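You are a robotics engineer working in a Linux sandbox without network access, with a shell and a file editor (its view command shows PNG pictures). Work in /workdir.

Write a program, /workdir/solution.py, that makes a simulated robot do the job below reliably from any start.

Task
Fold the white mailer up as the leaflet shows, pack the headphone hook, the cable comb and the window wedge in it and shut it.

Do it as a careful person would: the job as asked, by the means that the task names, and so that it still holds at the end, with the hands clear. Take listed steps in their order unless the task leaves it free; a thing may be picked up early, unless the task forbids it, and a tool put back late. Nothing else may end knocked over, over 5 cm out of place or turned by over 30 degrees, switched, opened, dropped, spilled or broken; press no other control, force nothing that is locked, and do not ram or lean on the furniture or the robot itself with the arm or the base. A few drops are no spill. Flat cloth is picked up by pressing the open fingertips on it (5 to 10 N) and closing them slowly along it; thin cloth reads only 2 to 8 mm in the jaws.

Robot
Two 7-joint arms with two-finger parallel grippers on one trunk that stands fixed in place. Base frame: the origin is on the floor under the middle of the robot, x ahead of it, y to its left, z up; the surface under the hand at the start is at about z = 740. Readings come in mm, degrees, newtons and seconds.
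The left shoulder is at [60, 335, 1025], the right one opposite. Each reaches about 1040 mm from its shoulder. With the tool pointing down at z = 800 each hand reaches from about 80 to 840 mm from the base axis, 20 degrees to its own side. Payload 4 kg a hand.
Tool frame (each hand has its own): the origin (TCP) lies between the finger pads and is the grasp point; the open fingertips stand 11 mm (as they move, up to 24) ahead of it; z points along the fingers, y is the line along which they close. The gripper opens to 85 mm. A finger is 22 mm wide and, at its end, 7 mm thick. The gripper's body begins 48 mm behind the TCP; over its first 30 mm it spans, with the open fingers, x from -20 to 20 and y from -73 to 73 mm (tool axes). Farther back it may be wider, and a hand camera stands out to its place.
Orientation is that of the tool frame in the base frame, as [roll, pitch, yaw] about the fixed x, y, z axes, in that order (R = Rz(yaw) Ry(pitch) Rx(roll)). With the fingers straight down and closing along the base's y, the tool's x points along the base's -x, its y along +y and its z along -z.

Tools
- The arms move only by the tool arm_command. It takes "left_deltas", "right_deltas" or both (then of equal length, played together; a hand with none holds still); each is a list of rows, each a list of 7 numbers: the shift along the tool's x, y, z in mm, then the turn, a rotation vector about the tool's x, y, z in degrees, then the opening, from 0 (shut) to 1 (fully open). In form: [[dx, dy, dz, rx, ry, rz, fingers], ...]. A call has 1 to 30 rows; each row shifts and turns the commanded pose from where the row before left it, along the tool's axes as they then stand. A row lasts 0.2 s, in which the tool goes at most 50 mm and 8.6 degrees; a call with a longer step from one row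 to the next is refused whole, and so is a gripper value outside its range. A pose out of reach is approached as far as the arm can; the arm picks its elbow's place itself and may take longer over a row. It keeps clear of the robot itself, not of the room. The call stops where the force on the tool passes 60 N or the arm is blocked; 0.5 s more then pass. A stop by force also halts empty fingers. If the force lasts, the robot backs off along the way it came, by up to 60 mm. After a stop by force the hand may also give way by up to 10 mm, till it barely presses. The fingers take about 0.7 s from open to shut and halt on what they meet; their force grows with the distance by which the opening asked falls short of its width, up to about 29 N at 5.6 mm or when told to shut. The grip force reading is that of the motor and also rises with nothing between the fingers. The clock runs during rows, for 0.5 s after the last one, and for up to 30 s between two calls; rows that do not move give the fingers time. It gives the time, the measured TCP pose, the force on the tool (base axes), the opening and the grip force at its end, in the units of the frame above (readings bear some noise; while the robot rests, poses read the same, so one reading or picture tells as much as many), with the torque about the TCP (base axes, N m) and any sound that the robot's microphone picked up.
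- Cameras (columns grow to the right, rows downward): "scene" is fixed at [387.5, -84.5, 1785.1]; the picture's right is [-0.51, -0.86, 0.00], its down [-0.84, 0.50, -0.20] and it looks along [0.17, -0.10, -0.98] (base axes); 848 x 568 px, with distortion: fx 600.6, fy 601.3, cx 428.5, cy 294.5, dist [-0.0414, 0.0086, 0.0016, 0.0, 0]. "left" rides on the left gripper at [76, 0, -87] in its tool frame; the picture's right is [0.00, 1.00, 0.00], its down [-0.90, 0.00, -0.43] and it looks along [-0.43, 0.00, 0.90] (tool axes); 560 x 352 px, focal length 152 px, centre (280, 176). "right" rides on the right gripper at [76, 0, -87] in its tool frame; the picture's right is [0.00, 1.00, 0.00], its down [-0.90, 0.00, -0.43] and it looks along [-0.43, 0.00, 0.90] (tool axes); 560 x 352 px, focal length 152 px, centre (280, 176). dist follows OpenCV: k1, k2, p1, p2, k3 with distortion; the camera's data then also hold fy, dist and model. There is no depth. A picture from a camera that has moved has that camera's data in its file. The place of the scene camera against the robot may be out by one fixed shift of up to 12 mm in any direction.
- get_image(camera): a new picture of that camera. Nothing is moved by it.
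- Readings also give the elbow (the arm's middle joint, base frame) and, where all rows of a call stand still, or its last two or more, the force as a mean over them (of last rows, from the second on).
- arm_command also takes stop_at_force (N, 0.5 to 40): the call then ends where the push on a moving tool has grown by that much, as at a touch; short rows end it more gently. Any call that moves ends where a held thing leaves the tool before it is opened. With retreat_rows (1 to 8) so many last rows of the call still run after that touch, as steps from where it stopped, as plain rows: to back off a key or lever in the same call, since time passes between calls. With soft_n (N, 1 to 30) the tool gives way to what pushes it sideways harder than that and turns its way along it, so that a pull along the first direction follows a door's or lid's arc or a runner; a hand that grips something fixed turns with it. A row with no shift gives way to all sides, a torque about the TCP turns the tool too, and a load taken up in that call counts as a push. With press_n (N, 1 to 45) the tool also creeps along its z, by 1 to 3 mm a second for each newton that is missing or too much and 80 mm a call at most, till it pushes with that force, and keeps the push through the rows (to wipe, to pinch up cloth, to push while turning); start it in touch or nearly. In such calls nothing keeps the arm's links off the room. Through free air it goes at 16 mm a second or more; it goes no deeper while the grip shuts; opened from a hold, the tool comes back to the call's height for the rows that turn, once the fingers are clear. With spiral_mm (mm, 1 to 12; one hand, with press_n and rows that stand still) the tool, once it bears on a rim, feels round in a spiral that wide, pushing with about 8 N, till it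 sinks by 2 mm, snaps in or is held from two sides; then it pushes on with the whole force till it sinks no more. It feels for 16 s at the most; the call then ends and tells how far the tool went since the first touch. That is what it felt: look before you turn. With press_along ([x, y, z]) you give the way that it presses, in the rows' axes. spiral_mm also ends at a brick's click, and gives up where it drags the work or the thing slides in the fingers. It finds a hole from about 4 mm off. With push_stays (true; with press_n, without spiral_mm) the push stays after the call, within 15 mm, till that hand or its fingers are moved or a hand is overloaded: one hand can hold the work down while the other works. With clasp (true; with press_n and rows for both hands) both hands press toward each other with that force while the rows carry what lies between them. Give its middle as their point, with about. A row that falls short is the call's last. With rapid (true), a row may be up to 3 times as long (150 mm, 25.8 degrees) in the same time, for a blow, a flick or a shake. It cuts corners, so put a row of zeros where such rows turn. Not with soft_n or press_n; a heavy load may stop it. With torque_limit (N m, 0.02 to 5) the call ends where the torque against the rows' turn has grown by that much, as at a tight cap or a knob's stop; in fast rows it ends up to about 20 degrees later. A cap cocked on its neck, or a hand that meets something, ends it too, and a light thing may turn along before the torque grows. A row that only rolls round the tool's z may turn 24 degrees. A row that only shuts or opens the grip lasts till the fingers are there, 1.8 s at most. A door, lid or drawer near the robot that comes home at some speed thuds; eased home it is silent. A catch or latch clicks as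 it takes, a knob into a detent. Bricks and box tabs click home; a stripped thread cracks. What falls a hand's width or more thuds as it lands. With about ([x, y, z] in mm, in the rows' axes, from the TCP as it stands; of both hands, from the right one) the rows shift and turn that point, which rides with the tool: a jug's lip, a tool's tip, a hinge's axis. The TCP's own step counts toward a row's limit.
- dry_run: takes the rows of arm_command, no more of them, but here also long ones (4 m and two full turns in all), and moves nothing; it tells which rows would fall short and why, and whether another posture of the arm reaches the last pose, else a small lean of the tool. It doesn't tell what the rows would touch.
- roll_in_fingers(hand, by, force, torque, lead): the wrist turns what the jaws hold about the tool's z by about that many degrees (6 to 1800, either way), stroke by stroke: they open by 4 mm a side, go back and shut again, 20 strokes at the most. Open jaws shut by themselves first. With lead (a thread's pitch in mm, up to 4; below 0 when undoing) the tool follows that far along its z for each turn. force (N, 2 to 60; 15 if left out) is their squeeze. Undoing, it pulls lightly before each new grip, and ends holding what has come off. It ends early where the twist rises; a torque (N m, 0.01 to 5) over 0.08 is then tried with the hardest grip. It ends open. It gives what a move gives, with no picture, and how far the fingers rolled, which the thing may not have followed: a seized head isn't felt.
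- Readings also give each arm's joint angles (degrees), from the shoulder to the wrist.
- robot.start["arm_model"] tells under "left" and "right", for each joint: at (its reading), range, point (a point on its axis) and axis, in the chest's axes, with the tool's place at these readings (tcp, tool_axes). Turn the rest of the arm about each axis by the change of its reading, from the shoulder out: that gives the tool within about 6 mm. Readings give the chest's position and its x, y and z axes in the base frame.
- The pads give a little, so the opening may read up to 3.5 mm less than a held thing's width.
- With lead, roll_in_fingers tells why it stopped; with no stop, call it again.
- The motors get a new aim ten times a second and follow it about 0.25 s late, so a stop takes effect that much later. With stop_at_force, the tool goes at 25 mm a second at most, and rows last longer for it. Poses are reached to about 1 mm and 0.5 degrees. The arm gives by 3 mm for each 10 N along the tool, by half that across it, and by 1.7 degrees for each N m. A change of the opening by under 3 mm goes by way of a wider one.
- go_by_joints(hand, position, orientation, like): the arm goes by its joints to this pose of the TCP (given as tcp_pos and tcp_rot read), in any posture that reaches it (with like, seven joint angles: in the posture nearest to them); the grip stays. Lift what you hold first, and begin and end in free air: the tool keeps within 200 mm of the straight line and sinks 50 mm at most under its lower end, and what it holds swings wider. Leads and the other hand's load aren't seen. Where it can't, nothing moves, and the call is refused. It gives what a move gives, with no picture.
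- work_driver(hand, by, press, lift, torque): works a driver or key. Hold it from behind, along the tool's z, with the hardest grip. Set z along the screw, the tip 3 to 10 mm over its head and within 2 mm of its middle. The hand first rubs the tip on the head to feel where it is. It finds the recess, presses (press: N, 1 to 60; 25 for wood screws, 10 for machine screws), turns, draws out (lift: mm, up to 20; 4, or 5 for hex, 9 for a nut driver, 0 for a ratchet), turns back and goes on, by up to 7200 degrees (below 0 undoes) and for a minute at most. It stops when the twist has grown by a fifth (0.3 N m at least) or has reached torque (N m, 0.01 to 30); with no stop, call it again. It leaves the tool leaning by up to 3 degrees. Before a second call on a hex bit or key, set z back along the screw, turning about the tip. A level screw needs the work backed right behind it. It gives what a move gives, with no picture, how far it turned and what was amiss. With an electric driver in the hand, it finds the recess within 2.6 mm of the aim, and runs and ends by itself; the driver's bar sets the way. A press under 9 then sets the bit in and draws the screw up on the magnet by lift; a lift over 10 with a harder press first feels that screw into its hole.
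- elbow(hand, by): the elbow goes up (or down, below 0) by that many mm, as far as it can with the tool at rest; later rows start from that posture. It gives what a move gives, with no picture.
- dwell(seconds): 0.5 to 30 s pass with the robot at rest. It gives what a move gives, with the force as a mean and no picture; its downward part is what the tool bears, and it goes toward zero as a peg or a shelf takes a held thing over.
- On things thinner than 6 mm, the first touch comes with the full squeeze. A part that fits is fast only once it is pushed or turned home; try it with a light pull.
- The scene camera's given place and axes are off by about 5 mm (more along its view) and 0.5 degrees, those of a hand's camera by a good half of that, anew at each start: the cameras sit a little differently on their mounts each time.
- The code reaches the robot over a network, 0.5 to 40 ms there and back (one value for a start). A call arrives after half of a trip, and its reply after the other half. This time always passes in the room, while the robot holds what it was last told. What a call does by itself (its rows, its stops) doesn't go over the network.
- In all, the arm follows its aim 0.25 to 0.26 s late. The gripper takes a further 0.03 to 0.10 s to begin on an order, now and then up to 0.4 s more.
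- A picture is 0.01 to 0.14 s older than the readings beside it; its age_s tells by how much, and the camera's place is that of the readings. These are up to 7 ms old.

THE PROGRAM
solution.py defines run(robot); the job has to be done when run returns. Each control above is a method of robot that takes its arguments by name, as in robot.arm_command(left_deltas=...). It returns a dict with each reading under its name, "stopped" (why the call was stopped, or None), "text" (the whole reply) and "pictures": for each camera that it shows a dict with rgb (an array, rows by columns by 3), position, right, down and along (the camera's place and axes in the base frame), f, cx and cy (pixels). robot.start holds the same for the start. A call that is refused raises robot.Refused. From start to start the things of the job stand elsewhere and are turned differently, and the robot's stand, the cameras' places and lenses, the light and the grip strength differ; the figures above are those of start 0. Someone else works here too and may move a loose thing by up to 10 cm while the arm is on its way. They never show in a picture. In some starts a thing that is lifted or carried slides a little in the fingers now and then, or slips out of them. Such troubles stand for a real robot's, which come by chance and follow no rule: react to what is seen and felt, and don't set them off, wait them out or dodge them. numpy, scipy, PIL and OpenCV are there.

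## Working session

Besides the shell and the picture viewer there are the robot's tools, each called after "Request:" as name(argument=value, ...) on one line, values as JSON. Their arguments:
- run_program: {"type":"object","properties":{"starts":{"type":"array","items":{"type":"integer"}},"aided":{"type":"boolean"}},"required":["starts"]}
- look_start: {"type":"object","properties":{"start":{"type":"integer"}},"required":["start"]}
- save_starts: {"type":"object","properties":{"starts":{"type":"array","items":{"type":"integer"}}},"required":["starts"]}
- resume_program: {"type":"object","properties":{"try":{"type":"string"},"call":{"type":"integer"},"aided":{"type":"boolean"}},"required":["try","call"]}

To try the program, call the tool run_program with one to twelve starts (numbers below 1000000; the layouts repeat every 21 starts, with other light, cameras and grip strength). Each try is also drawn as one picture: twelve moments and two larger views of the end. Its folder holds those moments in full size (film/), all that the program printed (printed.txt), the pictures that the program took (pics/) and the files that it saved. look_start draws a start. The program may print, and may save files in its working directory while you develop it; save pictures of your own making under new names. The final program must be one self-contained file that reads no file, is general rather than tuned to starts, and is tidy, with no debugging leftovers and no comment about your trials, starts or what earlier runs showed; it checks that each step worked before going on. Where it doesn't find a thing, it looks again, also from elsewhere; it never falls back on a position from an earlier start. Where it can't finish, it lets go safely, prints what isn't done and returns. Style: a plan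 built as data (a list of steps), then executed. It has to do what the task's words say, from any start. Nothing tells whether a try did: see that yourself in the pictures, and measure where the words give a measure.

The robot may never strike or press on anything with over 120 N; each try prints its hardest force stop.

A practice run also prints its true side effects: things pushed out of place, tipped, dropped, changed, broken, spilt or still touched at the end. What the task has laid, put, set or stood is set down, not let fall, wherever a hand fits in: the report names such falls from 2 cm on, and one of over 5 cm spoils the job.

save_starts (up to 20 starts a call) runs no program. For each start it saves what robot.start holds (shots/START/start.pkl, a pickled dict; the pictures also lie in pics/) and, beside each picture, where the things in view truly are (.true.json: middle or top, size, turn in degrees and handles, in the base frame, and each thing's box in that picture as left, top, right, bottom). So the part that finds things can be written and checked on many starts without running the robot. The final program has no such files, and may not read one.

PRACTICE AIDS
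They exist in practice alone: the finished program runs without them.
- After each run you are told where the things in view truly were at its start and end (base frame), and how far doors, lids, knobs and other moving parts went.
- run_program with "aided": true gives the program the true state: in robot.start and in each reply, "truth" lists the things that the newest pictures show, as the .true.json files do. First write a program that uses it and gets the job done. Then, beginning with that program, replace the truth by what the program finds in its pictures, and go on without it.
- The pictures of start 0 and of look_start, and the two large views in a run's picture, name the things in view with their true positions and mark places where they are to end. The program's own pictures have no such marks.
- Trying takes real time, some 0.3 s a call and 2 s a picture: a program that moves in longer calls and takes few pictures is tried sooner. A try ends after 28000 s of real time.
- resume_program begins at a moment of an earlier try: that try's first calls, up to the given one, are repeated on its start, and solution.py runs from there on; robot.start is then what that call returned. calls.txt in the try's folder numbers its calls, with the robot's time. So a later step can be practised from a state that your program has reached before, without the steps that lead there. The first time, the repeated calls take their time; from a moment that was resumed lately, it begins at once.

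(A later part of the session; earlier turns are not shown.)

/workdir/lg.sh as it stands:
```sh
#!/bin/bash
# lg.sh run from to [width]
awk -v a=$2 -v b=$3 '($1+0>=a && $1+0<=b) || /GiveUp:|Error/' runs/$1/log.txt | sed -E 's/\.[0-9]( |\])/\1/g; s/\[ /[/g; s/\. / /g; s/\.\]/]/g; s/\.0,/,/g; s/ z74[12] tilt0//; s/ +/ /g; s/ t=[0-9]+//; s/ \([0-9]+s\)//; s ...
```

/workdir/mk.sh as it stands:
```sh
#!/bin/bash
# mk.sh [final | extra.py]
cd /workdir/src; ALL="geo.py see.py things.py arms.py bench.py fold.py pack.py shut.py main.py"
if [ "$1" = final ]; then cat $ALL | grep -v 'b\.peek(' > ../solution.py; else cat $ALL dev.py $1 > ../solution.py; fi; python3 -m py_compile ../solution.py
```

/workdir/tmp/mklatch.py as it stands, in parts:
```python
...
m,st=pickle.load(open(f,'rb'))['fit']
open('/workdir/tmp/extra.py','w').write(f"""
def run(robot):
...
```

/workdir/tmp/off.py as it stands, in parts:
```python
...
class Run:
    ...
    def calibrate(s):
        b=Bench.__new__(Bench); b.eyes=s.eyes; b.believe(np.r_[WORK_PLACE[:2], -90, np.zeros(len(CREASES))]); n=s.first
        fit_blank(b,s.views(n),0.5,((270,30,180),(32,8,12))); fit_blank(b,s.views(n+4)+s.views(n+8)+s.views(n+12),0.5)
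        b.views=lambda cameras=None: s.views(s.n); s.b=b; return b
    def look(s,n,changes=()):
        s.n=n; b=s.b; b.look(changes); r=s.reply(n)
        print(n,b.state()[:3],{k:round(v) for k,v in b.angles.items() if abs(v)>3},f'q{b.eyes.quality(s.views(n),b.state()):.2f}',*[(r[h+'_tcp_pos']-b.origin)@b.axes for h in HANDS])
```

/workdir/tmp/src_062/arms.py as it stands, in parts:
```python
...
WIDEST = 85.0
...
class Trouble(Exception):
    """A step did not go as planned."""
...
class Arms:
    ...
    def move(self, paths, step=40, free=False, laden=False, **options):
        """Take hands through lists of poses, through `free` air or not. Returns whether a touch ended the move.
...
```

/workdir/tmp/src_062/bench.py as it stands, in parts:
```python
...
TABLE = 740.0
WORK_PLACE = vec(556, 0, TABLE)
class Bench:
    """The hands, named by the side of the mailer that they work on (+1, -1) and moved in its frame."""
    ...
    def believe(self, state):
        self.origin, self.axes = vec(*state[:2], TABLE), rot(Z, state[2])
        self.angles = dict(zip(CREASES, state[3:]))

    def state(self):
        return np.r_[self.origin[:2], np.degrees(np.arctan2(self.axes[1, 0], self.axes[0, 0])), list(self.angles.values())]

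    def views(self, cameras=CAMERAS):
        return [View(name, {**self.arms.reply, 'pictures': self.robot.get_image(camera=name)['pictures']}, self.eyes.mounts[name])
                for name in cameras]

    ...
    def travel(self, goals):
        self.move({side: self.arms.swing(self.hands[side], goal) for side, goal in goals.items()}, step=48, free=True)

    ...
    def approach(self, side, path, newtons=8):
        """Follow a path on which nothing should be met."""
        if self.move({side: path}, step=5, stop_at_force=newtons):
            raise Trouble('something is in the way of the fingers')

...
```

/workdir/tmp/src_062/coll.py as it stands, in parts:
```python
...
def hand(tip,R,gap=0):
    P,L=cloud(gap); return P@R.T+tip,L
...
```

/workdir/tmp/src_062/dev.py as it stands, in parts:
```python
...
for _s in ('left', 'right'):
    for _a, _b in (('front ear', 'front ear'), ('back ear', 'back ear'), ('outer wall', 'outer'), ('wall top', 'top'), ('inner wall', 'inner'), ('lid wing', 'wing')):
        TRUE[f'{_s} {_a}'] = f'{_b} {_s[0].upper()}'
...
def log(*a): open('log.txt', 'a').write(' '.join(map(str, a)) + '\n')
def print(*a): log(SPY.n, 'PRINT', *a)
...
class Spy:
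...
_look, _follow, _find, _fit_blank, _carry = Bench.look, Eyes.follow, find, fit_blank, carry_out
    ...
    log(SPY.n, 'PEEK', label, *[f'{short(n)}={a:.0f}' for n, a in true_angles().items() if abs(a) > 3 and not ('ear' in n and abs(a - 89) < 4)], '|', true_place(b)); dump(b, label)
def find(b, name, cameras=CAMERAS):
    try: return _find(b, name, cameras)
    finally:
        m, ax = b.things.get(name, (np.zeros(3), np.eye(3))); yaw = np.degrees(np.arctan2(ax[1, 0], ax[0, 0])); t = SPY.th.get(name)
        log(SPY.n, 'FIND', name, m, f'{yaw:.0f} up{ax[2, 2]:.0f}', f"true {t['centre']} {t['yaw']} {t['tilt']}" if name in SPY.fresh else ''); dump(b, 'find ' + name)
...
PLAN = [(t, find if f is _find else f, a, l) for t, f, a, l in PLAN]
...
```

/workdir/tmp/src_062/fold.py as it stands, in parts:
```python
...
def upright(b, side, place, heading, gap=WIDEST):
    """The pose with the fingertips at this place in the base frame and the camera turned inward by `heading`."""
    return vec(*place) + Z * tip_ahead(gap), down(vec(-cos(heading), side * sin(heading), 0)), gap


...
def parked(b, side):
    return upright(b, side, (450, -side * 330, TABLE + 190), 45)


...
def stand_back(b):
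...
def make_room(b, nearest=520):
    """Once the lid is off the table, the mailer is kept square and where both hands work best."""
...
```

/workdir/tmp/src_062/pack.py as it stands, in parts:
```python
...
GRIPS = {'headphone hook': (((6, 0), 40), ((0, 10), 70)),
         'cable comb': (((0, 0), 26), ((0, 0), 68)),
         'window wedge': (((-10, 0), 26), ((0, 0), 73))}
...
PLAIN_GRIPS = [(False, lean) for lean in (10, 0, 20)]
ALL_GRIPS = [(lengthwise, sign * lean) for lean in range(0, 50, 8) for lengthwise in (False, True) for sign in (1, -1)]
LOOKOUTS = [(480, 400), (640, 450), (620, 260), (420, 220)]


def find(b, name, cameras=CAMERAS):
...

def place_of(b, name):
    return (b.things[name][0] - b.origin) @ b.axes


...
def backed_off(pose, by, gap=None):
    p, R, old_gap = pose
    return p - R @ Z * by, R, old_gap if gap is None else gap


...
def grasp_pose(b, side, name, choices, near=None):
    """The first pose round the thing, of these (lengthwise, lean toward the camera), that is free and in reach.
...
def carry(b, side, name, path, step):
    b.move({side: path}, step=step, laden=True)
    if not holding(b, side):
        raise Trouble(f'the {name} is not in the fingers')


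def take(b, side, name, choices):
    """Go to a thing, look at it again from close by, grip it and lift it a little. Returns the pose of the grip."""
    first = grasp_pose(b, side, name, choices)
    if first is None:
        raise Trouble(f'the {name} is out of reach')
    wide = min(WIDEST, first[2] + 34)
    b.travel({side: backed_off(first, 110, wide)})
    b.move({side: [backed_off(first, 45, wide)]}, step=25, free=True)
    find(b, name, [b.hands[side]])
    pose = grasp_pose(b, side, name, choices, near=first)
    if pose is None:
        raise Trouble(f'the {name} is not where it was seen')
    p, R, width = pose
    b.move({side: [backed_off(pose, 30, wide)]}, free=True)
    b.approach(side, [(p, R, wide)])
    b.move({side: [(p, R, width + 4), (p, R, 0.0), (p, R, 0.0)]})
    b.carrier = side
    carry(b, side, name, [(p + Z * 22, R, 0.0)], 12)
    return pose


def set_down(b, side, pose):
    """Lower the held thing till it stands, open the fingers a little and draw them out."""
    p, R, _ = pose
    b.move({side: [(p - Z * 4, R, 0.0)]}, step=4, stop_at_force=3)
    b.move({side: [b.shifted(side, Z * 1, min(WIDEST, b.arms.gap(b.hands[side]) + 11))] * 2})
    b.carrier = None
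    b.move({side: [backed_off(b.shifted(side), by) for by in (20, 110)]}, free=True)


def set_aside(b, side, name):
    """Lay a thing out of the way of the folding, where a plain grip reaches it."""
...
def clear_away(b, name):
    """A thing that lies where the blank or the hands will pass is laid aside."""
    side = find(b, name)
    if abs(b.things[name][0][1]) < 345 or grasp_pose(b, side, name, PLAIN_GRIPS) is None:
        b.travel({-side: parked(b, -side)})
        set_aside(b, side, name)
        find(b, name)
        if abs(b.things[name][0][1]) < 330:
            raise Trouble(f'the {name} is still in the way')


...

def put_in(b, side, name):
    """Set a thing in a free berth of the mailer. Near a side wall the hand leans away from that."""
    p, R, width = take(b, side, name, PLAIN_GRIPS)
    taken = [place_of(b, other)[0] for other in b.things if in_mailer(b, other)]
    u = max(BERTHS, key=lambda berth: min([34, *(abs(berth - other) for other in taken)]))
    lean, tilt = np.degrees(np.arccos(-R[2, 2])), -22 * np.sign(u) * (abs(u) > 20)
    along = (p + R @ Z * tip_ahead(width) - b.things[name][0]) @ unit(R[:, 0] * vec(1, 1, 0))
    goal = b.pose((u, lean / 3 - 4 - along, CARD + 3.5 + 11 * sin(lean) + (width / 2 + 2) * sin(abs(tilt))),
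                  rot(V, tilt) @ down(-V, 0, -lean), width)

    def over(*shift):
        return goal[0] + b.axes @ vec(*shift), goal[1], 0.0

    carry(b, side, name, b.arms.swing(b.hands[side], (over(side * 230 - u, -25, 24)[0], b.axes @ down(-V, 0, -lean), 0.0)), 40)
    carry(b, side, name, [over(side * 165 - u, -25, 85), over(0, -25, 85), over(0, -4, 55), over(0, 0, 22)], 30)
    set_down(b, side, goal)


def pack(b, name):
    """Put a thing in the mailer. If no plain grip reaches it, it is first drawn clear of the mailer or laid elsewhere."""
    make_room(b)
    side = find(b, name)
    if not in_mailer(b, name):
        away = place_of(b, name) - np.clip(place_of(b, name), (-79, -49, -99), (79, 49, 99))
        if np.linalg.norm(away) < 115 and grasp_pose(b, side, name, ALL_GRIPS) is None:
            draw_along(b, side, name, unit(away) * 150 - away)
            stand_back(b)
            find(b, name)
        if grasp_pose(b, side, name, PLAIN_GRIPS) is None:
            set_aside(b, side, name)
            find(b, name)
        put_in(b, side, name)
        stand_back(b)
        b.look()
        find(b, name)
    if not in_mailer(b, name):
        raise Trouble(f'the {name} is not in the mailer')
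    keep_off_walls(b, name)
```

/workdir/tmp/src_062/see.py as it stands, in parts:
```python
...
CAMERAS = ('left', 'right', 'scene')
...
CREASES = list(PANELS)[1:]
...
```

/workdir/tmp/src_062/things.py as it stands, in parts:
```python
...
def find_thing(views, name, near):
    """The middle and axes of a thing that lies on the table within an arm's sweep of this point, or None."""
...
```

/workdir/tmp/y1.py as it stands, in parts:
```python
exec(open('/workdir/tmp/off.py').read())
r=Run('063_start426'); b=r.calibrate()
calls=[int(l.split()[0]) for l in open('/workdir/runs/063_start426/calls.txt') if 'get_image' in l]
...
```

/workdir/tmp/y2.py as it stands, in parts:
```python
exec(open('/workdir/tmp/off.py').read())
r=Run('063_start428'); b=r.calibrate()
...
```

View /workdir/tmp/mont.png

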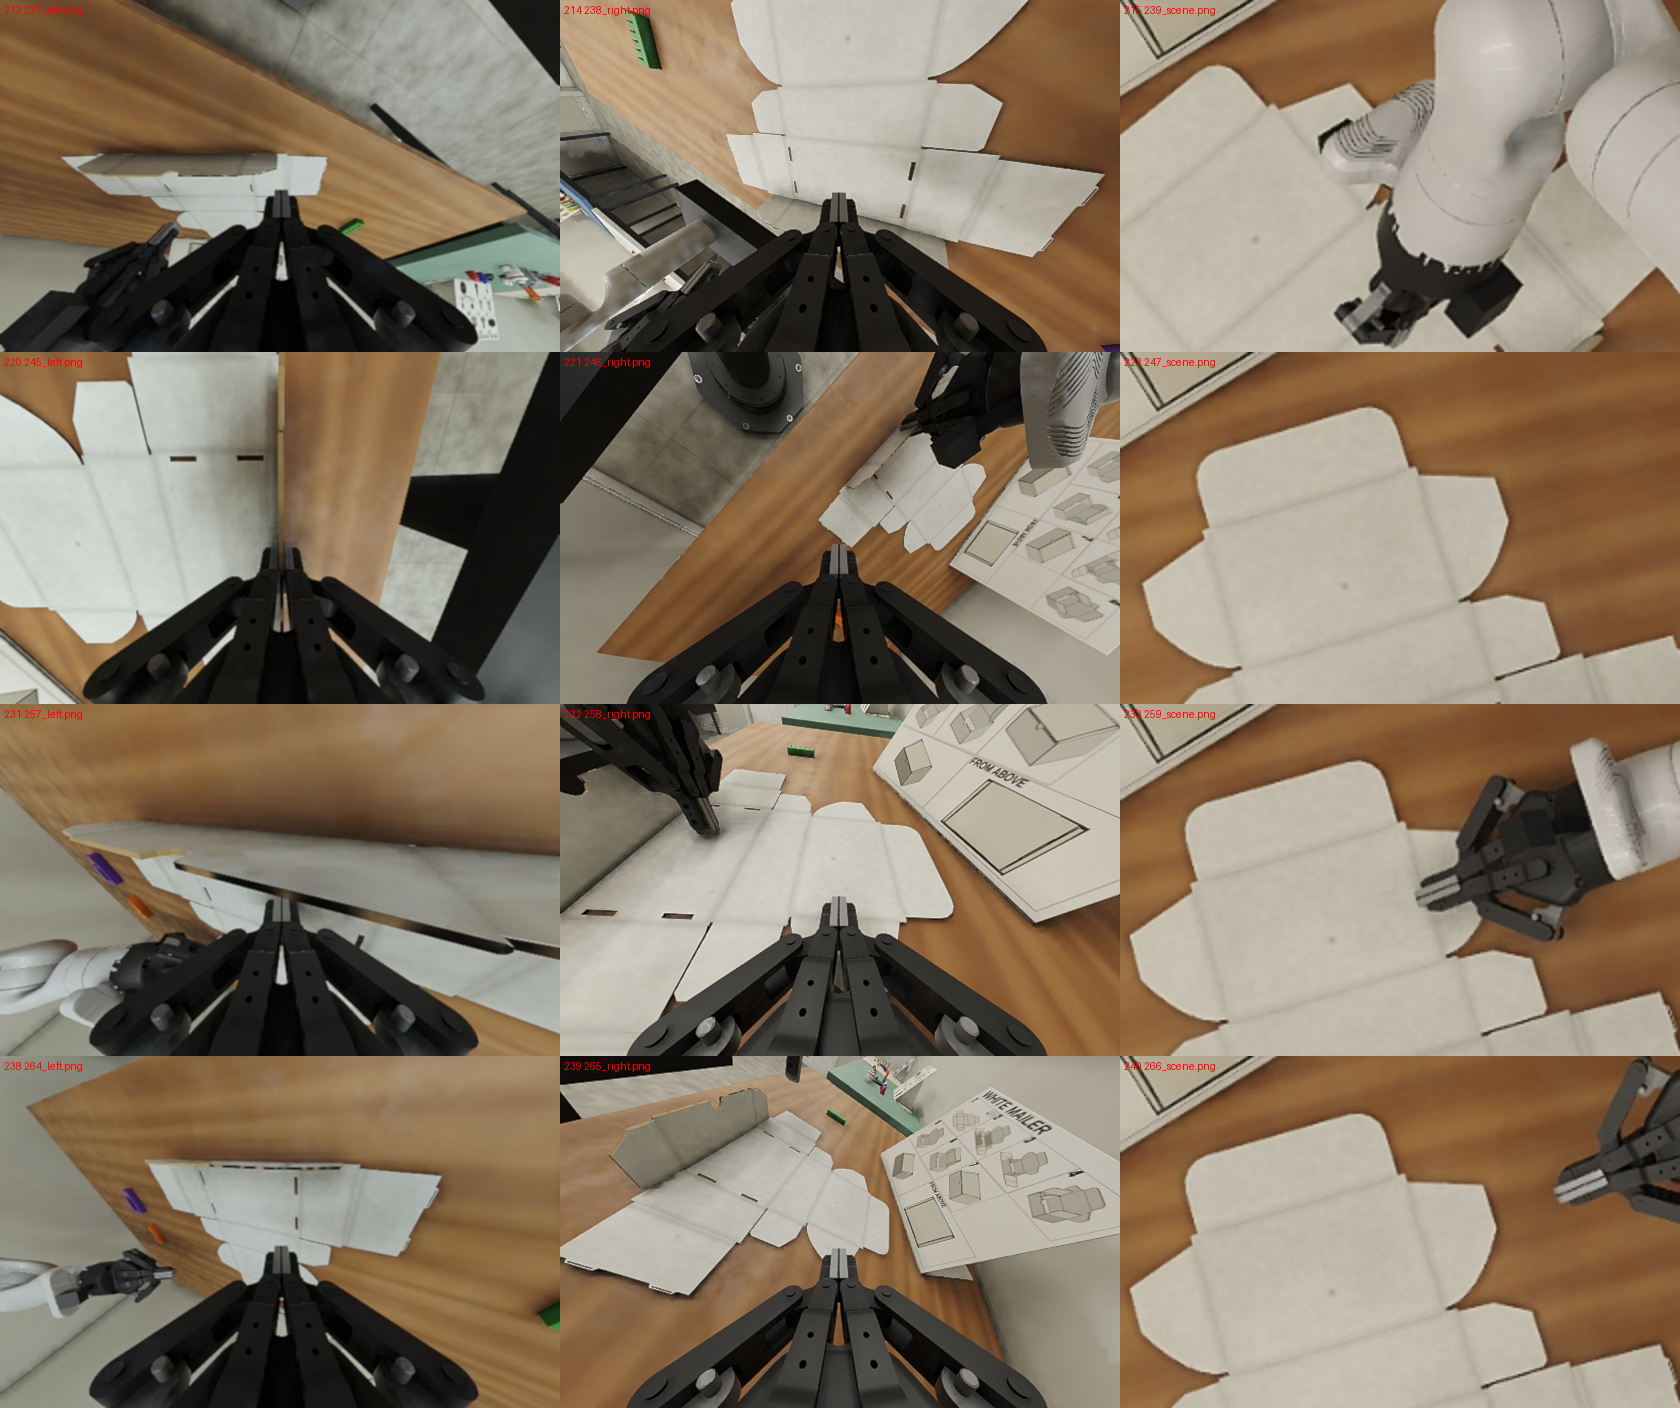

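```bash
cd /workdir && cp -r src tmp/src_063 && python3 - <<'E'
import re
p='src/pack.py'; s=open(p).read()

old=s[s.index('def find(b, name'):s.index('def place_of')]
new='''class OutOfReach(Trouble):
    """None of the grips that were allowed reaches a thing."""


def find(b, name, cameras=CAMERAS, elsewhere=False):
    """Find a thing from where the hands are, else from other places. Returns the side of the hand that is to take it."""
    found = None if elsewhere else find_thing(b.views(cameras), name, WORK_PLACE)
    if found is None and cameras != CAMERAS:
        raise Trouble(f'the {name} is not under the hand')
    if found is None:
        for x, y in np.roll(LOOKOUTS, -(b.attempt // 2), 0):
            b.travel({s: upright(b, s, (x, -s * y, TABLE + 190), 20) for s in b.hands})
            found = find_thing(b.views(), name, WORK_PLACE)
            if found is not None:
                break
        b.travel({s: parked(b, s) for s in b.hands})
    if found is None:
        raise Trouble(f'the {name} is not found')
    b.things[name] = found
    return 1 if found[0][1] < b.origin[1] else -1


'''
s=s.replace(old,new)

old=s[s.index('def take(b, side'):s.index('def set_down')]
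new='''def reach_for(b, side, name, choices):
    """Bring the open hand near a thing and look at it from close by. If it lies otherwise than was seen, go to it anew.
    Returns the pose of the grip and the opening of the hand."""
    for _ in range(4):
        first = grasp_pose(b, side, name, choices)
        if first is None:
            raise OutOfReach(f'the {name} is out of reach')
        wide = min(WIDEST, first[2] + 34)
        b.travel({side: backed_off(first, 110, wide)})
        b.move({side: [backed_off(first, 45, wide)]}, step=25, free=True)
        find(b, name, [b.hands[side]])
        pose = grasp_pose(b, side, name, choices, near=first)
        if pose is not None:
            return pose, wide
        print(f'The {name} is not where it was seen; going to it anew.')
        b.move({side: [backed_off(first, 110, wide)]}, free=True)
    raise Trouble(f'the hand has not come round the {name}')


def take(b, side, name, choices):
    """Grip a thing and lift it a little. Returns the pose of the grip."""
    (p, R, width), wide = reach_for(b, side, name, choices)
    b.move({side: [backed_off((p, R, wide), 30)]}, free=True)
    b.approach(side, [(p, R, wide)])
    b.move({side: [(p, R, width + 4), (p, R, 0.0), (p, R, 0.0)]})
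    b.carrier = side
    carry(b, side, name, [(p + Z * 22, R, 0.0)], 12)
    return p, R, width


'''
s=s.replace(old,new)
s=s.replace('''    """A thing that lies where the blank or the hands will pass is laid aside."""
    side = find(b, name)
''','''    """A thing that lies where the blank or the hands will pass is laid aside."""
    side = find(b, name, elsewhere=b.attempt in LOOKS_FROM_ELSEWHERE)
''')
s=s.replace('''    make_room(b)
    side = find(b, name)
''','''    make_room(b)
    side = find(b, name, elsewhere=b.attempt in LOOKS_FROM_ELSEWHERE)
''')
s=s.replace('''        if grasp_pose(b, side, name, PLAIN_GRIPS) is None:
            set_aside(b, side, name)
            find(b, name)
        put_in(b, side, name)
''','''        try:
            put_in(b, side, name)
        except OutOfReach:
            set_aside(b, side, name)
            find(b, name)
            put_in(b, side, name)
''')
s=s.replace('''LOOKOUTS = [(480, 400), (640, 450), (620, 260), (420, 220)]
''','''LOOKOUTS = [(480, 400), (640, 450), (620, 260), (420, 220)]
LOOKS_FROM_ELSEWHERE = (2, 4, 6, 8)
''')
open(p,'w').write(s)
p='src/dev.py'; s=open(p).read()
s=s.replace("def find(b, name, cameras=CAMERAS):\n    try: return _find(b, name, cameras)","def find(b, name, cameras=CAMERAS, **k):\n    try: return _find(b, name, cameras, **k)")
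open(p,'w').write(s)
E
diff tmp/src_063/pack.py src/pack.py; grep -n "peek" src/*.py | grep -v dev.py
```

```text
11a12
> LOOKS_FROM_ELSEWHERE = (2, 4, 6, 8)
14c15,19
< def find(b, name, cameras=CAMERAS):
---
> class OutOfReach(Trouble):
>     """None of the grips that were allowed reaches a thing."""
> 
> 
> def find(b, name, cameras=CAMERAS, elsewhere=False):
16c21
<     found = find_thing(b.views(cameras), name, WORK_PLACE)
---
>     found = None if elsewhere else find_thing(b.views(cameras), name, WORK_PLACE)
19,20c24,25
<     for x, y in LOOKOUTS:
<         if found is None:
---
>     if found is None:
>         for x, y in np.roll(LOOKOUTS, -(b.attempt // 2), 0):
22a28,30
>             if found is not None:
>                 break
>         b.travel({s: parked(b, s) for s in b.hands})
92a101,119
> def reach_for(b, side, name, choices):
>     """Bring the open hand near a thing and look at it from close by. If it lies otherwise than was seen, go to it anew.
>     Returns the pose of the grip and the opening of the hand."""
>     for _ in range(4):
>         first = grasp_pose(b, side, name, choices)
>         if first is None:
>             raise OutOfReach(f'the {name} is out of reach')
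>         wide = min(WIDEST, first[2] + 34)
>         b.travel({side: backed_off(first, 110, wide)})
>         b.move({side: [backed_off(first, 45, wide)]}, step=25, free=True)
>         find(b, name, [b.hands[side]])
>         pose = grasp_pose(b, side, name, choices, near=first)
>         if pose is not None:
>             return pose, wide
>         print(f'The {name} is not where it was seen; going to it anew.')
>         b.move({side: [backed_off(first, 110, wide)]}, free=True)
>     raise Trouble(f'the hand has not come round the {name}')
> 
> 
94,106c121,123
<     """Go to a thing, look at it again from close by, grip it and lift it a little. Returns the pose of the grip."""
<     first = grasp_pose(b, side, name, choices)
<     if first is None:
<         raise Trouble(f'the {name} is out of reach')
<     wide = min(WIDEST, first[2] + 34)
<     b.travel({side: backed_off(first, 110, wide)})
<     b.move({side: [backed_off(first, 45, wide)]}, step=25, free=True)
<     find(b, name, [b.hands[side]])
<     pose = grasp_pose(b, side, name, choices, near=first)
<     if pose is None:
<         raise Trouble(f'the {name} is not where it was seen')
<     p, R, width = pose
<     b.move({side: [backed_off(pose, 30, wide)]}, free=True)
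---
>     """Grip a thing and lift it a little. Returns the pose of the grip."""
>     (p, R, width), wide = reach_for(b, side, name, choices)
>     b.move({side: [backed_off((p, R, wide), 30)]}, free=True)
111c128
<     return pose
---
>     return p, R, width
146c163
<     side = find(b, name)
---
>     side = find(b, name, elsewhere=b.attempt in LOOKS_FROM_ELSEWHERE)
206c223
<     side = find(b, name)
---
>     side = find(b, name, elsewhere=b.attempt in LOOKS_FROM_ELSEWHERE)
213c230,232
<         if grasp_pose(b, side, name, PLAIN_GRIPS) is None:
---
>         try:
>             put_in(b, side, name)
>         except OutOfReach:
216c235
<         put_in(b, side, name)
---
>             put_in(b, side, name)
src/fake.py:77:sol.Bench.look=look; sol.Bench.peek=lambda *a:None; sol.Bench.views=lambda b,c=():[b.robot]; sol.fit_blank=fit_blank
src/fold.py:219:    b.peek('tilted')
src/fold.py:229:    b.peek('back up')
src/fold.py:258:    b.peek('back over')
src/fold.py:286:    b.peek('righted')
src/fold.py:393:        b.peek('tilted')
src/fold.py:424:    b.peek('half down')
src/fold.py:447:    b.peek('upright')
src/fold.py:449:    b.peek('half down')
src/fold.py:465:        b.peek('squeezed')
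src/shut.py:39:    b.peek('tuck over')
src/shut.py:64:    b.peek('wing over')
src/shut.py:90:    b.peek('lid half down')
src/shut.py:92:    b.peek('tuck in')
src/shut.py:94:    b.peek('entered')
src/shut.py:99:    b.peek('down')
```

```bash
cd /workdir && sed -n 364,380p runs/063_start426/calls.txt && cat > tmp/y3.py <<'E'
exec(open('/workdir/tmp/off.py').read())
r=Run('063_start426'); b=r.calibrate()
a={'front':88,'back':80,'lid':0,'wing R':10}
for s in 'RL':
    for k in ('front ear','back ear','outer','top','inner'): a[f'{k} {s}']=90
b.believe(np.r_[589,-6,-90,[a.get(k,0) for k in CREASES]]); r.look(369)
th={n:find_thing(r.views(372),n,WORK_PLACE) for n in GRIPS}
th={k:[x.tolist() for x in v] for k,v in th.items() if v}
open('/workdir/tmp/extra.py','w').write(f"\nRESUME=(374,[s[0] for s in PLAN].index('pack the window wedge'),{b.state().tolist()},{ {k:v.tolist() for k,v in b.eyes.mounts.items()} },{th})\n")
print({k:np.round(v[0]) for k,v in th.items()})
E
python3 tmp/y3.py && ./mk.sh /workdir/tmp/extra.py && echo built
```

```text
364 513.2 s arm_command
365 515.4 s arm_command
366 516.3 s arm_command
367 517.6 s arm_command
368 520.8 s arm_command
369 520.8 s get_image
370 520.8 s get_image
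371 520.9 s get_image
372 521.3 s get_image
373 521.4 s get_image
374 521.4 s get_image
375 522.5 s get_image
376 522.5 s get_image
377 522.6 s get_image
378 522.9 s dry_run
379 523.0 s dry_run
380 524.7 s arm_command
369 [589.   -5.1 -90.4] {'front': 89, 'back': 88, 'front ear R': 90, 'back ear R': 90, 'outer R': 89, 'top R': 90, 'inner R': 90, 'wing R': 10, 'front ear L': 90, 'back ear L': 90, 'outer L': 89, 'top L': 90, 'inner L': 90} q0.54 [-222.3  -78.9  193.6] [222.3 -78.2 193.5]
{'headphone hook': array([589., -49., 748.]), 'cable comb': array([591.,  47., 748.]), 'window wedge': array([ 696., -451.,  748.])}
built
```

Request:
resume_program(try="063_start426", call=374, aided=true)

```text
start 426: the program ran to its end; ended at 681 s after 121 calls; force stops 0; side effects: none; picture: runs/064_start426/film.png
truly, at the start (base frame, mm): white mailer middle [472.0, -72.0, 741.0], turned -72.0 degrees; headphone hook middle [585.0, -369.0, 748.0], turned -111.0 degrees; white mailer inside top [475.0, -71.0, 743.0], turned -72.0 degrees; cable comb middle [480.0, 174.0, 748.0], turned 112.0 degrees; window wedge middle [696.0, -216.0, 748.0], turned 77.0 degrees; white mailer left wall top middle [422.0, 80.0, 741.0], turned to 0.0 degrees (shut 90.0, open 0.0); white mailer left outer wall middle [432.0, 47.0, 741.0], turned to -0.0 degrees (shut 90.0, open 0.0); white mailer left inner wall middle [411.0, 113.0, 741.0], turned to 0.0 degrees (shut 90.0, open 0.0); white mailer left back ear middle [518.0, 64.0, 741.0], turned to 0.0 degrees (shut 90.0, open 0.0); white mailer right inner wall middle [533.0, -256.0, 741.0], turned to 0.0 degrees (shut 90.0, open 0.0); white mailer left front ear middle [353.0, 10.0, 741.0], turned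 to -0.0 degrees (shut 90.0, open 0.0); white mailer right wall top middle [522.0, -224.0, 741.0], turned to 0.0 degrees (shut 90.0, open 0.0); white mailer left lid wing middle [605.0, 83.0, 741.0], turned to 0.0 degrees (shut 90.0, open 0.0); white mailer back wall middle [555.0, -44.0, 741.0], turned to -0.0 degrees (shut 90.0, open 0.0); white mailer right front ear middle [425.0, -208.0, 741.0], turned to -0.0 degrees (shut 90.0, open 0.0); white mailer right outer wall middle [511.0, -191.0, 741.0], turned to -0.0 degrees (shut 90.0, open 0.0)
truly, at the end (base frame, mm): white mailer middle [579.0, -2.0, 741.0], turned -88.0 degrees; white mailer right wall top middle [582.0, -92.0, 805.0], turned to 90.3 degrees (shut 90.0, open 0.0); white mailer left wall top middle [575.0, 88.0, 804.0], turned to 93.1 degrees (shut 90.0, open 0.0); white mailer right outer wall middle [583.0, -96.0, 773.0], turned to 89.6 degrees (shut 90.0, open 0.0); white mailer right lid wing middle [584.0, -81.0, 781.0], turned to 97.2 degrees (shut 90.0, open 0.0); white mailer left outer wall middle [575.0, 91.0, 773.0], turned to 89.6 degrees (shut 90.0, open 0.0); white mailer left lid wing middle [577.0, 76.0, 781.0], turned to 97.9 degrees (shut 90.0, open 0.0); white mailer left inner wall middle [575.0, 84.0, 773.0], turned to 86.2 degrees (shut 90.0, open 0.0); white mailer lid middle [580.0, -2.0, 804.0], turned to 90.6 degrees (shut 90.0, open 0.0); white mailer tuck flap middle [525.0, -5.0, 776.0], turned to 88.8 degrees (shut 90.0, open 0.0); white mailer front wall middle [522.0, -5.0, 773.0], turned to 89.0 degrees (shut 90.0, open 0.0); white mailer back wall middle [635.0, 0.0, 773.0], turned to 89.7 degrees (shut 90.0, open 0.0); leaflet middle [870.0, 3.0, 873.0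], turned -94.0 degrees
truly, parts that move: white mailer left wall top turns from 90 (shut) to 0 (open) degrees: 0 at the start, -1.3 to 98 on the way, 93.1 at the end; white mailer left outer wall turns from 90 (shut) to 0 (open) degrees: -0 at the start, -0.1 to 90.4 on the way, 89.6 at the end; white mailer left inner wall turns from 90 (shut) to 0 (open) degrees: 0 at the start, 0 to 108.9 on the way, 86.2 at the end; white mailer left back ear turns from 90 (shut) to 0 (open) degrees: 0 at the start, -35.4 to 155 on the way, 89.5 at the end; white mailer right inner wall turns from 90 (shut) to 0 (open) degrees: 0 at the start, 0 to 120.5 on the way, 89.1 at the end; white mailer left front ear turns from 90 (shut) to 0 (open) degrees: -0 at the start, -1.8 to 163.5 on the way, 89.5 at the end; white mailer right wall top turns from 90 (shut) to 0 (open) degrees: 0 at the start, 0 to 93.2 on the way, 90.3 at the end; white mailer left lid wing turns from 90 (shut) to 0 (open) degrees: 0 at the start, 0 to 171.3 on the way, 97.9 at the end
```

```bash
cd /workdir; ./lg.sh 064_start426 374 412 170; grep -E "PRINT|DONE|FAILED|Error" runs/064_start426/log.txt
cp tmp/extra.py tmp/extra0.py
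cat >> tmp/extra.py <<'E'
_run=run
def run(robot):
    global SPY
    SPY = Spy(robot); b = SPY.b = Bench(SPY)
    SPY.n, first, state, mounts, things = RESUME; b.believe(np.array(state)); b.eyes.mounts = {k: np.array(v) for k, v in mounts.items()}
    b.things = {k: tuple(map(np.array, v)) for k, v in things.items()}
    try:
        for b.attempt in (2,4,6,8):
            for n in GRIPS: find(b,n,elsewhere=(n=='window wedge'))
            stand_back(b); b.look()
        b.attempt=2
        real=grasp_pose; state={'n':0}
        def fake(b,side,name,choices,near=None):
            if choices is PLAIN_GRIPS and state['n']<3:
                state['n']+=1
                if state['n']>1: return None
            return real(b,side,name,choices,near)
        globals()['grasp_pose']=fake
        pack(b,'window wedge')
        log(SPY.n,'DONE')
    except Exception: log(SPY.n, 'Error', traceback.format_exc()[-900:])
E
./mk.sh /workdir/tmp/extra.py
```

```text
374 STEP pack the window wedge
377 FIND window wedge [695 -450 748 ] -78 up1 true [669, -477, 748] -170 0
379 reach_for |+ [414 102 117] e[189 180 -57] F[1 -0 0] g61
380 reach_for |+ [426 107 55] e[11 3 -63] F[-0 0 0 ] g61
381 FIND window wedge [669 -470 748 ] 180 up1 true [669, -477, 748] -170 0
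381 PRINT The window wedge is not where it was seen; going to it anew.
382 reach_for |+ [415 102 117] e[-11 -4 62] F[-0 0 -1] g61
384 reach_for |+ [464 73 119] e[52 -32 0] F[0 -0 -0] g61
385 reach_for |+ [464 85 55] e[-0 11 -63] F[0 -0 0] g61
386 FIND window wedge [668 -470 748 ] 180 up1 true [669, -477, 748] -170 0
388 take |+ [464 86 40] e[-0 0 -14] F[0 -0 0] g61
389 take |+ [465 92 10] e[0 5 -29] F[0 -0 0] g61
390 take |+ [465 93 5] e[0 0 0] F[0 -0 -0] g26
391 carry |+ [464 93 27] e[-0 -0 22 ] F[-0 -0 0 ] g26
392 carry |+ [230 -17 32] e[-234 -110 5] F[0 0 0] g26
393 carry |+ [-8 8 30] e[-238 24 -1] F[0 0 -0] g26
394 set_down |+ [-7 9 8] e[-0 0 -21] F[-0 0 -0] g26 stopped in row 7 (
395 set_down |+ [-7 9 10] e[-0 -0 0] F[0 0 0 ] g37
396 set_down |+ [-6 -8 119] e[0 -18 108] F[0 0 0] g37
397 stand_back |+ [213 -74 170] e[226 -66 51] F[-0 0 0] g0 |- [-215 -75 170] e[1 -0 -0] F[-0 -0 -0] g0
400 LOOK pack B=88? wR=10 iL=90/86 | [588 -5 -90] q0.50 err[-0 0 -0]
403 FIND window wedge [588 4 748 ] 178 up1 true [589, -4, 751] -171 0
403 STEP fold the tuck flap
404 press_wall |+ [214 -76 169] e[0 -1 -0] F[0 0 0] g0 |- [-135 -14 110] e[70 61 -64 ] F[-0 -0 -0] g0
405 press_wall |- [-86 -5 72] e[48 9 -37] F[0 0 -0] g0
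406 press_wall |- [-87 -5 72 ] e[-0 -0 -0] F[-0 1 0] g0
407 press_wall |- [-86 -3 67] e[0 1 -4] F[-4 -2 21] g0
408 press_wall |- [-87 -3 67] e[0 -1 8] F[0 -0 19] g0
411 LOOK press_wall B=88 L=-3 wR=10 iL=90/86 | [589 -5 -90] q0.49 err[0 0 -0]
412 fold_tuck |+ [151 74 246 ] e[-51 155 61] F[-0 -0 0] g56
381 PRINT The window wedge is not where it was seen; going to it anew.
495 DONE
```

Request:
resume_program(try="063_start426", call=374, aided=true)

```text
start 426: the program ran to its end; ended at 599 s after 108 calls; force stops 0; side effects: none; picture: runs/065_start426/film.png
truly, at the start (base frame, mm): white mailer middle [472.0, -72.0, 741.0], turned -72.0 degrees; headphone hook middle [585.0, -369.0, 748.0], turned -111.0 degrees; white mailer inside top [475.0, -71.0, 743.0], turned -72.0 degrees; cable comb middle [480.0, 174.0, 748.0], turned 112.0 degrees; window wedge middle [696.0, -216.0, 748.0], turned 77.0 degrees; white mailer left wall top middle [422.0, 80.0, 741.0], turned to 0.0 degrees (shut 90.0, open 0.0); white mailer left outer wall middle [432.0, 47.0, 741.0], turned to -0.0 degrees (shut 90.0, open 0.0); white mailer left inner wall middle [411.0, 113.0, 741.0], turned to 0.0 degrees (shut 90.0, open 0.0); white mailer left back ear middle [518.0, 64.0, 741.0], turned to 0.0 degrees (shut 90.0, open 0.0); white mailer right inner wall middle [533.0, -256.0, 741.0], turned to 0.0 degrees (shut 90.0, open 0.0); white mailer left front ear middle [353.0, 10.0, 741.0], turned to -0.0 degrees (shut 90.0, open 0.0); white mailer right wall top middle [522.0, -224.0, 741.0], turned to 0.0 degrees (shut 90.0, open 0.0); white mailer left lid wing middle [605.0, 83.0, 741.0], turned to 0.0 degrees (shut 90.0, open 0.0); white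 mailer back wall middle [555.0, -44.0, 741.0], turned to -0.0 degrees (shut 90.0, open 0.0); white mailer right front ear middle [425.0, -208.0, 741.0], turned to -0.0 degrees (shut 90.0, open 0.0); white mailer right outer wall middle [511.0, -191.0, 741.0], turned to -0.0 degrees (shut 90.0, open 0.0)
truly, at the end (base frame, mm): white mailer middle [589.0, -6.0, 741.0], turned -90.0 degrees; headphone hook middle [587.0, -51.0, 751.0], turned -1.0 degrees; white mailer inside top [593.0, -6.0, 743.0], turned -90.0 degrees; cable comb middle [589.0, 47.0, 751.0], turned 0.0 degrees; window wedge middle [588.0, -4.0, 751.0], turned -171.0 degrees; white mailer right lid wing middle [649.0, -111.0, 860.0], turned to 10.5 degrees (shut 90.0, open 0.0); white mailer right wall top middle [588.0, -96.0, 805.0], turned to 90.4 degrees (shut 90.0, open 0.0); white mailer left lid wing middle [655.0, 99.0, 859.0], turned to -0.0 degrees (shut 90.0, open 0.0); white mailer left wall top middle [590.0, 85.0, 804.0], turned to 93.8 degrees (shut 90.0, open 0.0); white mailer right outer wall middle [588.0, -99.0, 773.0], turned to 89.5 degrees (shut 90.0, open 0.0); white mailer left outer wall middle [590.0, 88.0, 773.0], turned to 89.6 degrees (shut 90.0, open 0.0); white mailer right inner wall middle [588.0, -92.0, 773.0], turned to 89.0 degrees (shut 90.0, open 0.0); white mailer left inner wall middle [590.0, 81.0, 773.0], turned to 85.5 degrees (shut 90.0, open 0.0); white mailer right back ear middle [622.0, -96.0, 773.0], turned to 89.5 degrees (shut 90.0, open 0.0); white mailer left back ear middle [623.0, 84.0, 773.0], turned to 89.5 degrees (shut 90.0, open 0.0); white mailer tuck flap middle [660.0, -6.0, 942.0], turned to 0.1 degrees (shut 90.0, open 0.0)
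truly, parts that move: white mailer left wall top turns from 90 (shut) to 0 (open) degrees: 0 at the start, 0 to 93.8 on the way, 93.8 at the end; white mailer left outer wall turns from 90 (shut) to 0 (open) degrees: -0 at the start, -0 to 89.6 on the way, 89.6 at the end; white mailer left inner wall turns from 90 (shut) to 0 (open) degrees: 0 at the start, 0 to 85.5 on the way, 85.5 at the end; white mailer left back ear turns from 90 (shut) to 0 (open) degrees: 0 at the start, 0 to 89.5 on the way, 89.5 at the end; white mailer right inner wall turns from 90 (shut) to 0 (open) degrees: 0 at the start, 0 to 89 on the way, 89 at the end; white mailer left front ear turns from 90 (shut) to 0 (open) degrees: -0 at the start, -0 to 89.5 on the way, 89.5 at the end; white mailer right wall top turns from 90 (shut) to 0 (open) degrees: 0 at the start, 0 to 90.4 on the way, 90.4 at the end; white mailer left lid wing turns from 90 (shut) to 0 (open) degrees: 0 at the start, 0 to 0 on the way, -0 at the end
```

```bash
cd /workdir && grep -E "FIND|PRINT|DONE|Error|DRY|set_aside|set_down|carry| find " runs/065_start426/log.txt | cut -c1-190
```

```text
377 FIND headphone hook [588.7 -48.3 748. ] 0 up1 true [588.0, -49.0, 751.0] 0.0 0
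380 FIND cable comb [589.6  48.3 748. ] 1 up1 true [589.0, 47.0, 751.0] 0.0 0
381 find t=526 |+ [444.2 53.3 190.3] e[221.9 131.2 7.7] F[-0. 1.3 -0.2] g85 |- [-455.4 48.1 188.9] e[-232.9 126.8 5.9] F[ 0.1 -0.2 0. ] g85
385 find t=528 |+ [ 325.5 -134.8 190.8] e[-118.9 -188.7 0.6] F[0.3 0.6 0.2] g85 |- [-335.1 -139. 190.8] e[ 120.3 -186.7 1.3] F[-0.3 0.1 -0.6] g85
385 FIND window wedge [ 669.8 -469.8  748. ] 180 up1 
392 FIND headphone hook [589.1 -48.  748. ] -1 up1 true [588.0, -49.0, 751.0] 0.0 0
395 FIND cable comb [590.9  48.3 748. ] -0 up1 true [589.0, 47.0, 751.0] 0.0 0
396 find t=534 |+ [254.8 32.1 191. ] e[ 33.9 111.2 9.2] F[-0. 0.5 -0.6] g85 |- [-263.7 27.6 189.3] e[-42.2 106.5 7.5] F[-0.3 0.1 0.3] g85
400 find t=537 |+ [ 326.3 -134.7 190.2] e[ 71.6 -167.5 -0. ] F[-0.1 0.6 -0.7] g85 |- [-334. -141.4 190. ] e[ -69.1 -170. 0.1] F[-0.8 0.4 0.1] g85
400 FIND window wedge [ 669.2 -469.9  748. ] 180 up-1 
407 FIND headphone hook [589.2 -47.9 748. ] -1 up1 true [588.0, -49.0, 751.0] 0.0 0
410 FIND cable comb [590.6  47.4 748. ] 1 up-1 true [589.0, 47.0, 751.0] 0.0 0
411 find t=542 |+ [ 216.7 -168.6 188.7] e[ -4.4 -89.9 6.9] F[-0.1 0.2 -0.6] g85 |- [-224.5 -172.1 188.5] e[ -3.3 -92.6 6.1] F[ 0.7 0.4 -0.5] g85
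415 find t=544 |+ [ 327. -138.8 188.5] e[110.6 28.8 -1.2] F[-0.3 0.4 0.2] g85 |- [-331.9 -143.5 190.1] e[-108. 27.7 0.4] F[0.1 0.5 0. ] g85
415 FIND window wedge [ 669.8 -469.7  748. ] -180 up1 
422 FIND headphone hook [588.9 -47.9 748. ] 0 up1 true [588.0, -49.0, 751.0] 0.0 0
425 FIND cable comb [590.4  48.3 748. ] -0 up1 true [589.0, 47.0, 751.0] 0.0 0
426 find t=550 |+ [ 397.3 -105.3 190.3] e[176.1 -26. 8.4] F[ 0.3 0. -0.3] g85 |- [-404.6 -114.6 189.9] e[-183.4 -36. 8.4] F[ 0.7 -0.1 0.9] g85
430 find t=553 |+ [ 326.3 -136.7 190.2] e[-69.8 -30.9 0.1] F[ 0.1 0.4 -0.7] g85 |- [-336.1 -141.7 189.5] e[ 68.2 -28.9 -0.5] F[-0.2 -0.8 0.1] g85
430 FIND window wedge [ 670.1 -470.3  748. ] -179 up1 
435 find t=557 |+ [445.6 54.1 189.8] e[224.5 133.1 8.1] F[-0.5 0.3 -0.2] g85 |- [-453.9 47.1 189.6] e[-232.6 126.4 7.9] F[ 0.6 0.6 -0.1] g85
439 find t=559 |+ [ 325.4 -136.8 190.9] e[-119.6 -191.2 1. ] F[-0.7 0.9 0.4] g85 |- [-334.4 -142.1 191.6] e[ 120.6 -189.6 1.6] F[-1. 0.3 0.4] g85
439 FIND window wedge [ 669.8 -470.3  748. ] -179 up1 
443 FIND window wedge [ 669.1 -470.6  748. ] 180 up1 true [669.0, -477.0, 748.0] -170.0 0
443 PRINT The window wedge is not where it was seen; going to it anew.
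448 FIND window wedge [ 669.2 -470.4  748. ] 180 up1 true [669.0, -477.0, 748.0] -170.0 0
453 carry t=573 |+ [464.7 94.3 25.7] e[-0.2 0.5 22.2] F[-0.3 -0.8 -0.4] g27
455 carry t=573 |+ [464.5 95.4 25.3] e[-0.4 1.7 -0.2] F[ 0.2 0.8 -0.3] g27
456 set_down t=576 |+ [464.1 94.5 3.5] e[ -0.3 -0.1 -22. ] F[-0.4 -0. 0.9] g27 stopped in row 7 (
457 set_down t=576 |+ [465.5 94.4 5.6] e[ 1.4 -0.1 1. ] F[ 0.6 0.4 -0.1] g38
458 set_down t=578 |+ [464.1 93.1 115.1] e[ 0. -1.4 109.5] F[-0.4 0.4 -0.6] g38
461 FIND window wedge [ 669.6 -470.5  748. ] -180 up1 true [669.0, -477.0, 748.0] -169.0 0
465 FIND window wedge [ 669.3 -470.5  748. ] 180 up1 true [669.0, -477.0, 748.0] -169.0 0
470 carry t=586 |+ [464.3 94.3 26.3] e[-0.6 0.4 20.8] F[-0.1 -0. -0.3] g26
471 carry t=588 |+ [228.5 -15.8 31.3] e[-236.4 -109.5 3.9] F[-0.1 -0.4 -0.4] g26
472 carry t=591 |+ [-7.3 10.4 29.9] e[-237.3 26. -2.6] F[ 0.4 -0.1 -0.1] g26
473 set_down t=594 |+ [-7. 10.1 7.1] e[ 0. 0.7 -23.4] F[ 0. -0.8 0.9] g26 stopped in row 7 (
474 set_down t=594 |+ [-6.4 9.6 9.4] e[ 0.6 -0.3 1.3] F[-0.2 0.2 -0.7] g38
475 set_down t=597 |+ [ -6.9 -8.6 116.8] e[ 0.1 -18.4 107.7] F[-0.2 -0.3 1.3] g38
482 FIND window wedge [592.2   4.5 748. ] 176 up-1 true [588.0, -4.0, 751.0] -171.0 0
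482 DONE
```

```bash
cd /workdir; grep -H -B1 -E "carry.*left the tool" runs/0{49,52,53,62}_*/log.txt | sed -E 's/runs\///; s/\/log.txt//; s/ e\[[^]]*\]//; s/stopped in row ([0-9]+).*/row\1/' | cut -c1-130
```

```text
053_start110-82 carry t=71 |- [-97.8 363.7 29.3] F[-0.2 1.1 0.6] g69
053_start110:84 carry t=73 |- [-278. 329.4 20.7] F[-2.8 0.9 -1. ] g0 row8
--
053_start115-45 carry t=46 |- [-216.9 237.5 24.2] F[-0.3 -0.6 -0.2] g26
053_start115:47 carry t=48 |- [-425.3 300.7 24.4] F[-3.3 1.1 0.8] g0 row10
--
053_start115-89 carry t=88 |+ [182.9 238.3 27.6] F[-0.4 0.3 -0.4] g26
053_start115:91 carry t=90 |+ [278.5 114.4 26.8] F[ 2.2 -1.2 0. ] g0 row7
--
062_start307-62 carry t=50 |- [-300.8 175.9 25.5] F[ 0.6 -0.2 0.3] g26
062_start307:64 carry t=54 |- [-379. 71.3 26.6] F[-0.8 -0.2 0.2] g0 row18
```

```bash
cd /workdir && for s in 432 439 428; do echo $s; awk '$2>440{printf "%s:%s ", $1,substr($4,1,3)}' runs/063_start$s/calls.txt | sed -E 's/([0-9]+):get [0-9]+:get [0-9]+:get/\1:G3/g; s/[0-9]+:arm/a/g' | cut -c1-900; echo; done
```

```text
432
a a a a a a 321:G3 324:G3 a 328:G3 331:dry 332:dry a a 335:get 336:dry a a a a a a a a a a 347:G3 350:G3 353:G3 356:dry 357:dry a a 360:get 361:dry a a a a a a a a a a 372:G3 375:G3 378:G3 381:dry 382:dry a a 385:get 386:dry a a a a a a a a a a 397:G3 400:G3 403:dry 404:dry a a 407:get 408:dry a a a a a a a a a a 419:G3 422:G3 a a a a a 430:G3 a a a a 437:dwe a a a a 442:G3 a a a a a 450:G3 a a a 456:dwe a a 459:G3 a a a a a 467:G3 a a a 473:dwe a a 476:G3 a a a a a 484:G3 a a a a a a a a a 496:dwe a a 499:G3 a 

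439
a a a a a a a a a 336:G3 339:G3 342:dry 343:dry a a 346:get 347:dry a a a a a a a a a a 358:G3 361:G3 364:G3 367:dry 368:dry a a 371:get 372:dry a a a a a a a a a a 383:G3 386:G3 389:G3 392:dry 393:dry a a 396:get 397:dry a a a a a a a a a 407:G3 410:G3 413:dry 414:dry a a 417:get 418:dry a a a a a a a a a a 429:G3 432:G3 a a a a a 440:G3 a a a a 447:dwe a a a a 452:G3 a a a a a 460:G3 a a a 466:dwe a a 469:G3 a a a a a 477:G3 a a a 483:dwe a a 486:G3 a a a a a 494:G3 a a a a a a a a a 506:dwe a a 509:G3 a 

428
a a 350:G3 a a a a a a a 360:G3 a a a a 367:G3 a a a 373:G3 a a a a a a a 383:G3 a a a 389:dwe a a 392:G3 a a a a a 400:G3 a a a a a a a a a a a a a a a a 419:G3 a a a a 426:G3 a a a 432:G3 a a a a a a a a a a a a a a a a 451:G3 454:G3 457:dry 458:dry a a 461:get 462:dry a a a a a a a a 471:G3 474:G3 477:dry 478:dry a a 481:get 482:dry a a a a a a a a a a 493:G3 496:G3 499:G3 502:dry 503:dry a a 506:get 507:dry a a a a a a a a a a 518:G3 521:G3 524:G3 527:dry 528:dry a a 531:get 532:dry a a a a a a a a a a 543:G3 546:G3 a a a a a 554:G3 a a a a 561:dwe a a a a 566:G3 a a a a a 574:G3 a a a 580:dwe a a 583:G3 a a a a a 591:G3 a a a 597:dwe a a 600:G3 a a a a a 608:G3 a a a a a a a a a a 621:dwe a a 624:G3 a 
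```

```bash
cd /workdir && python3 - <<'E'
import glob
from PIL import Image
run='063_start432'
calls=[int(l.split()[0]) for l in open(f'runs/{run}/calls.txt') if 'get_image' in l]
fs=[f for f in sorted(glob.glob(f'runs/{run}/pics/*.png')) if '/000_' not in f]; m=dict(zip(calls,fs))
M=Image.new('RGB',(1200,402))
for i,n in enumerate((380,399)): M.paste(Image.open(m[n]).convert('RGB').resize((600,402)),(600*i,0))
M.save('tmp/y1.png')
E
```

```text
(no output)
```

View /workdir/tmp/y1.png

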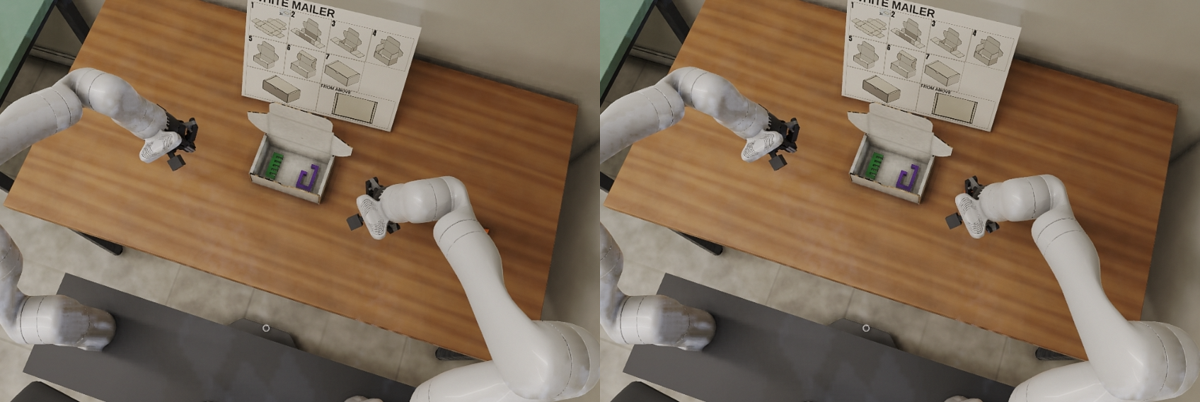

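```bash
cd /workdir && ./mk.sh final && cp solution.py tmp/solution_066.py && cp -r src tmp/src_066 && grep -c -i -E "pickle|truth|peek|imwrite|RESUME" solution.py; python3 -m pyflakes solution.py 2>&1 | head
```

```text
0
python3.13: No module named pyflakes
```

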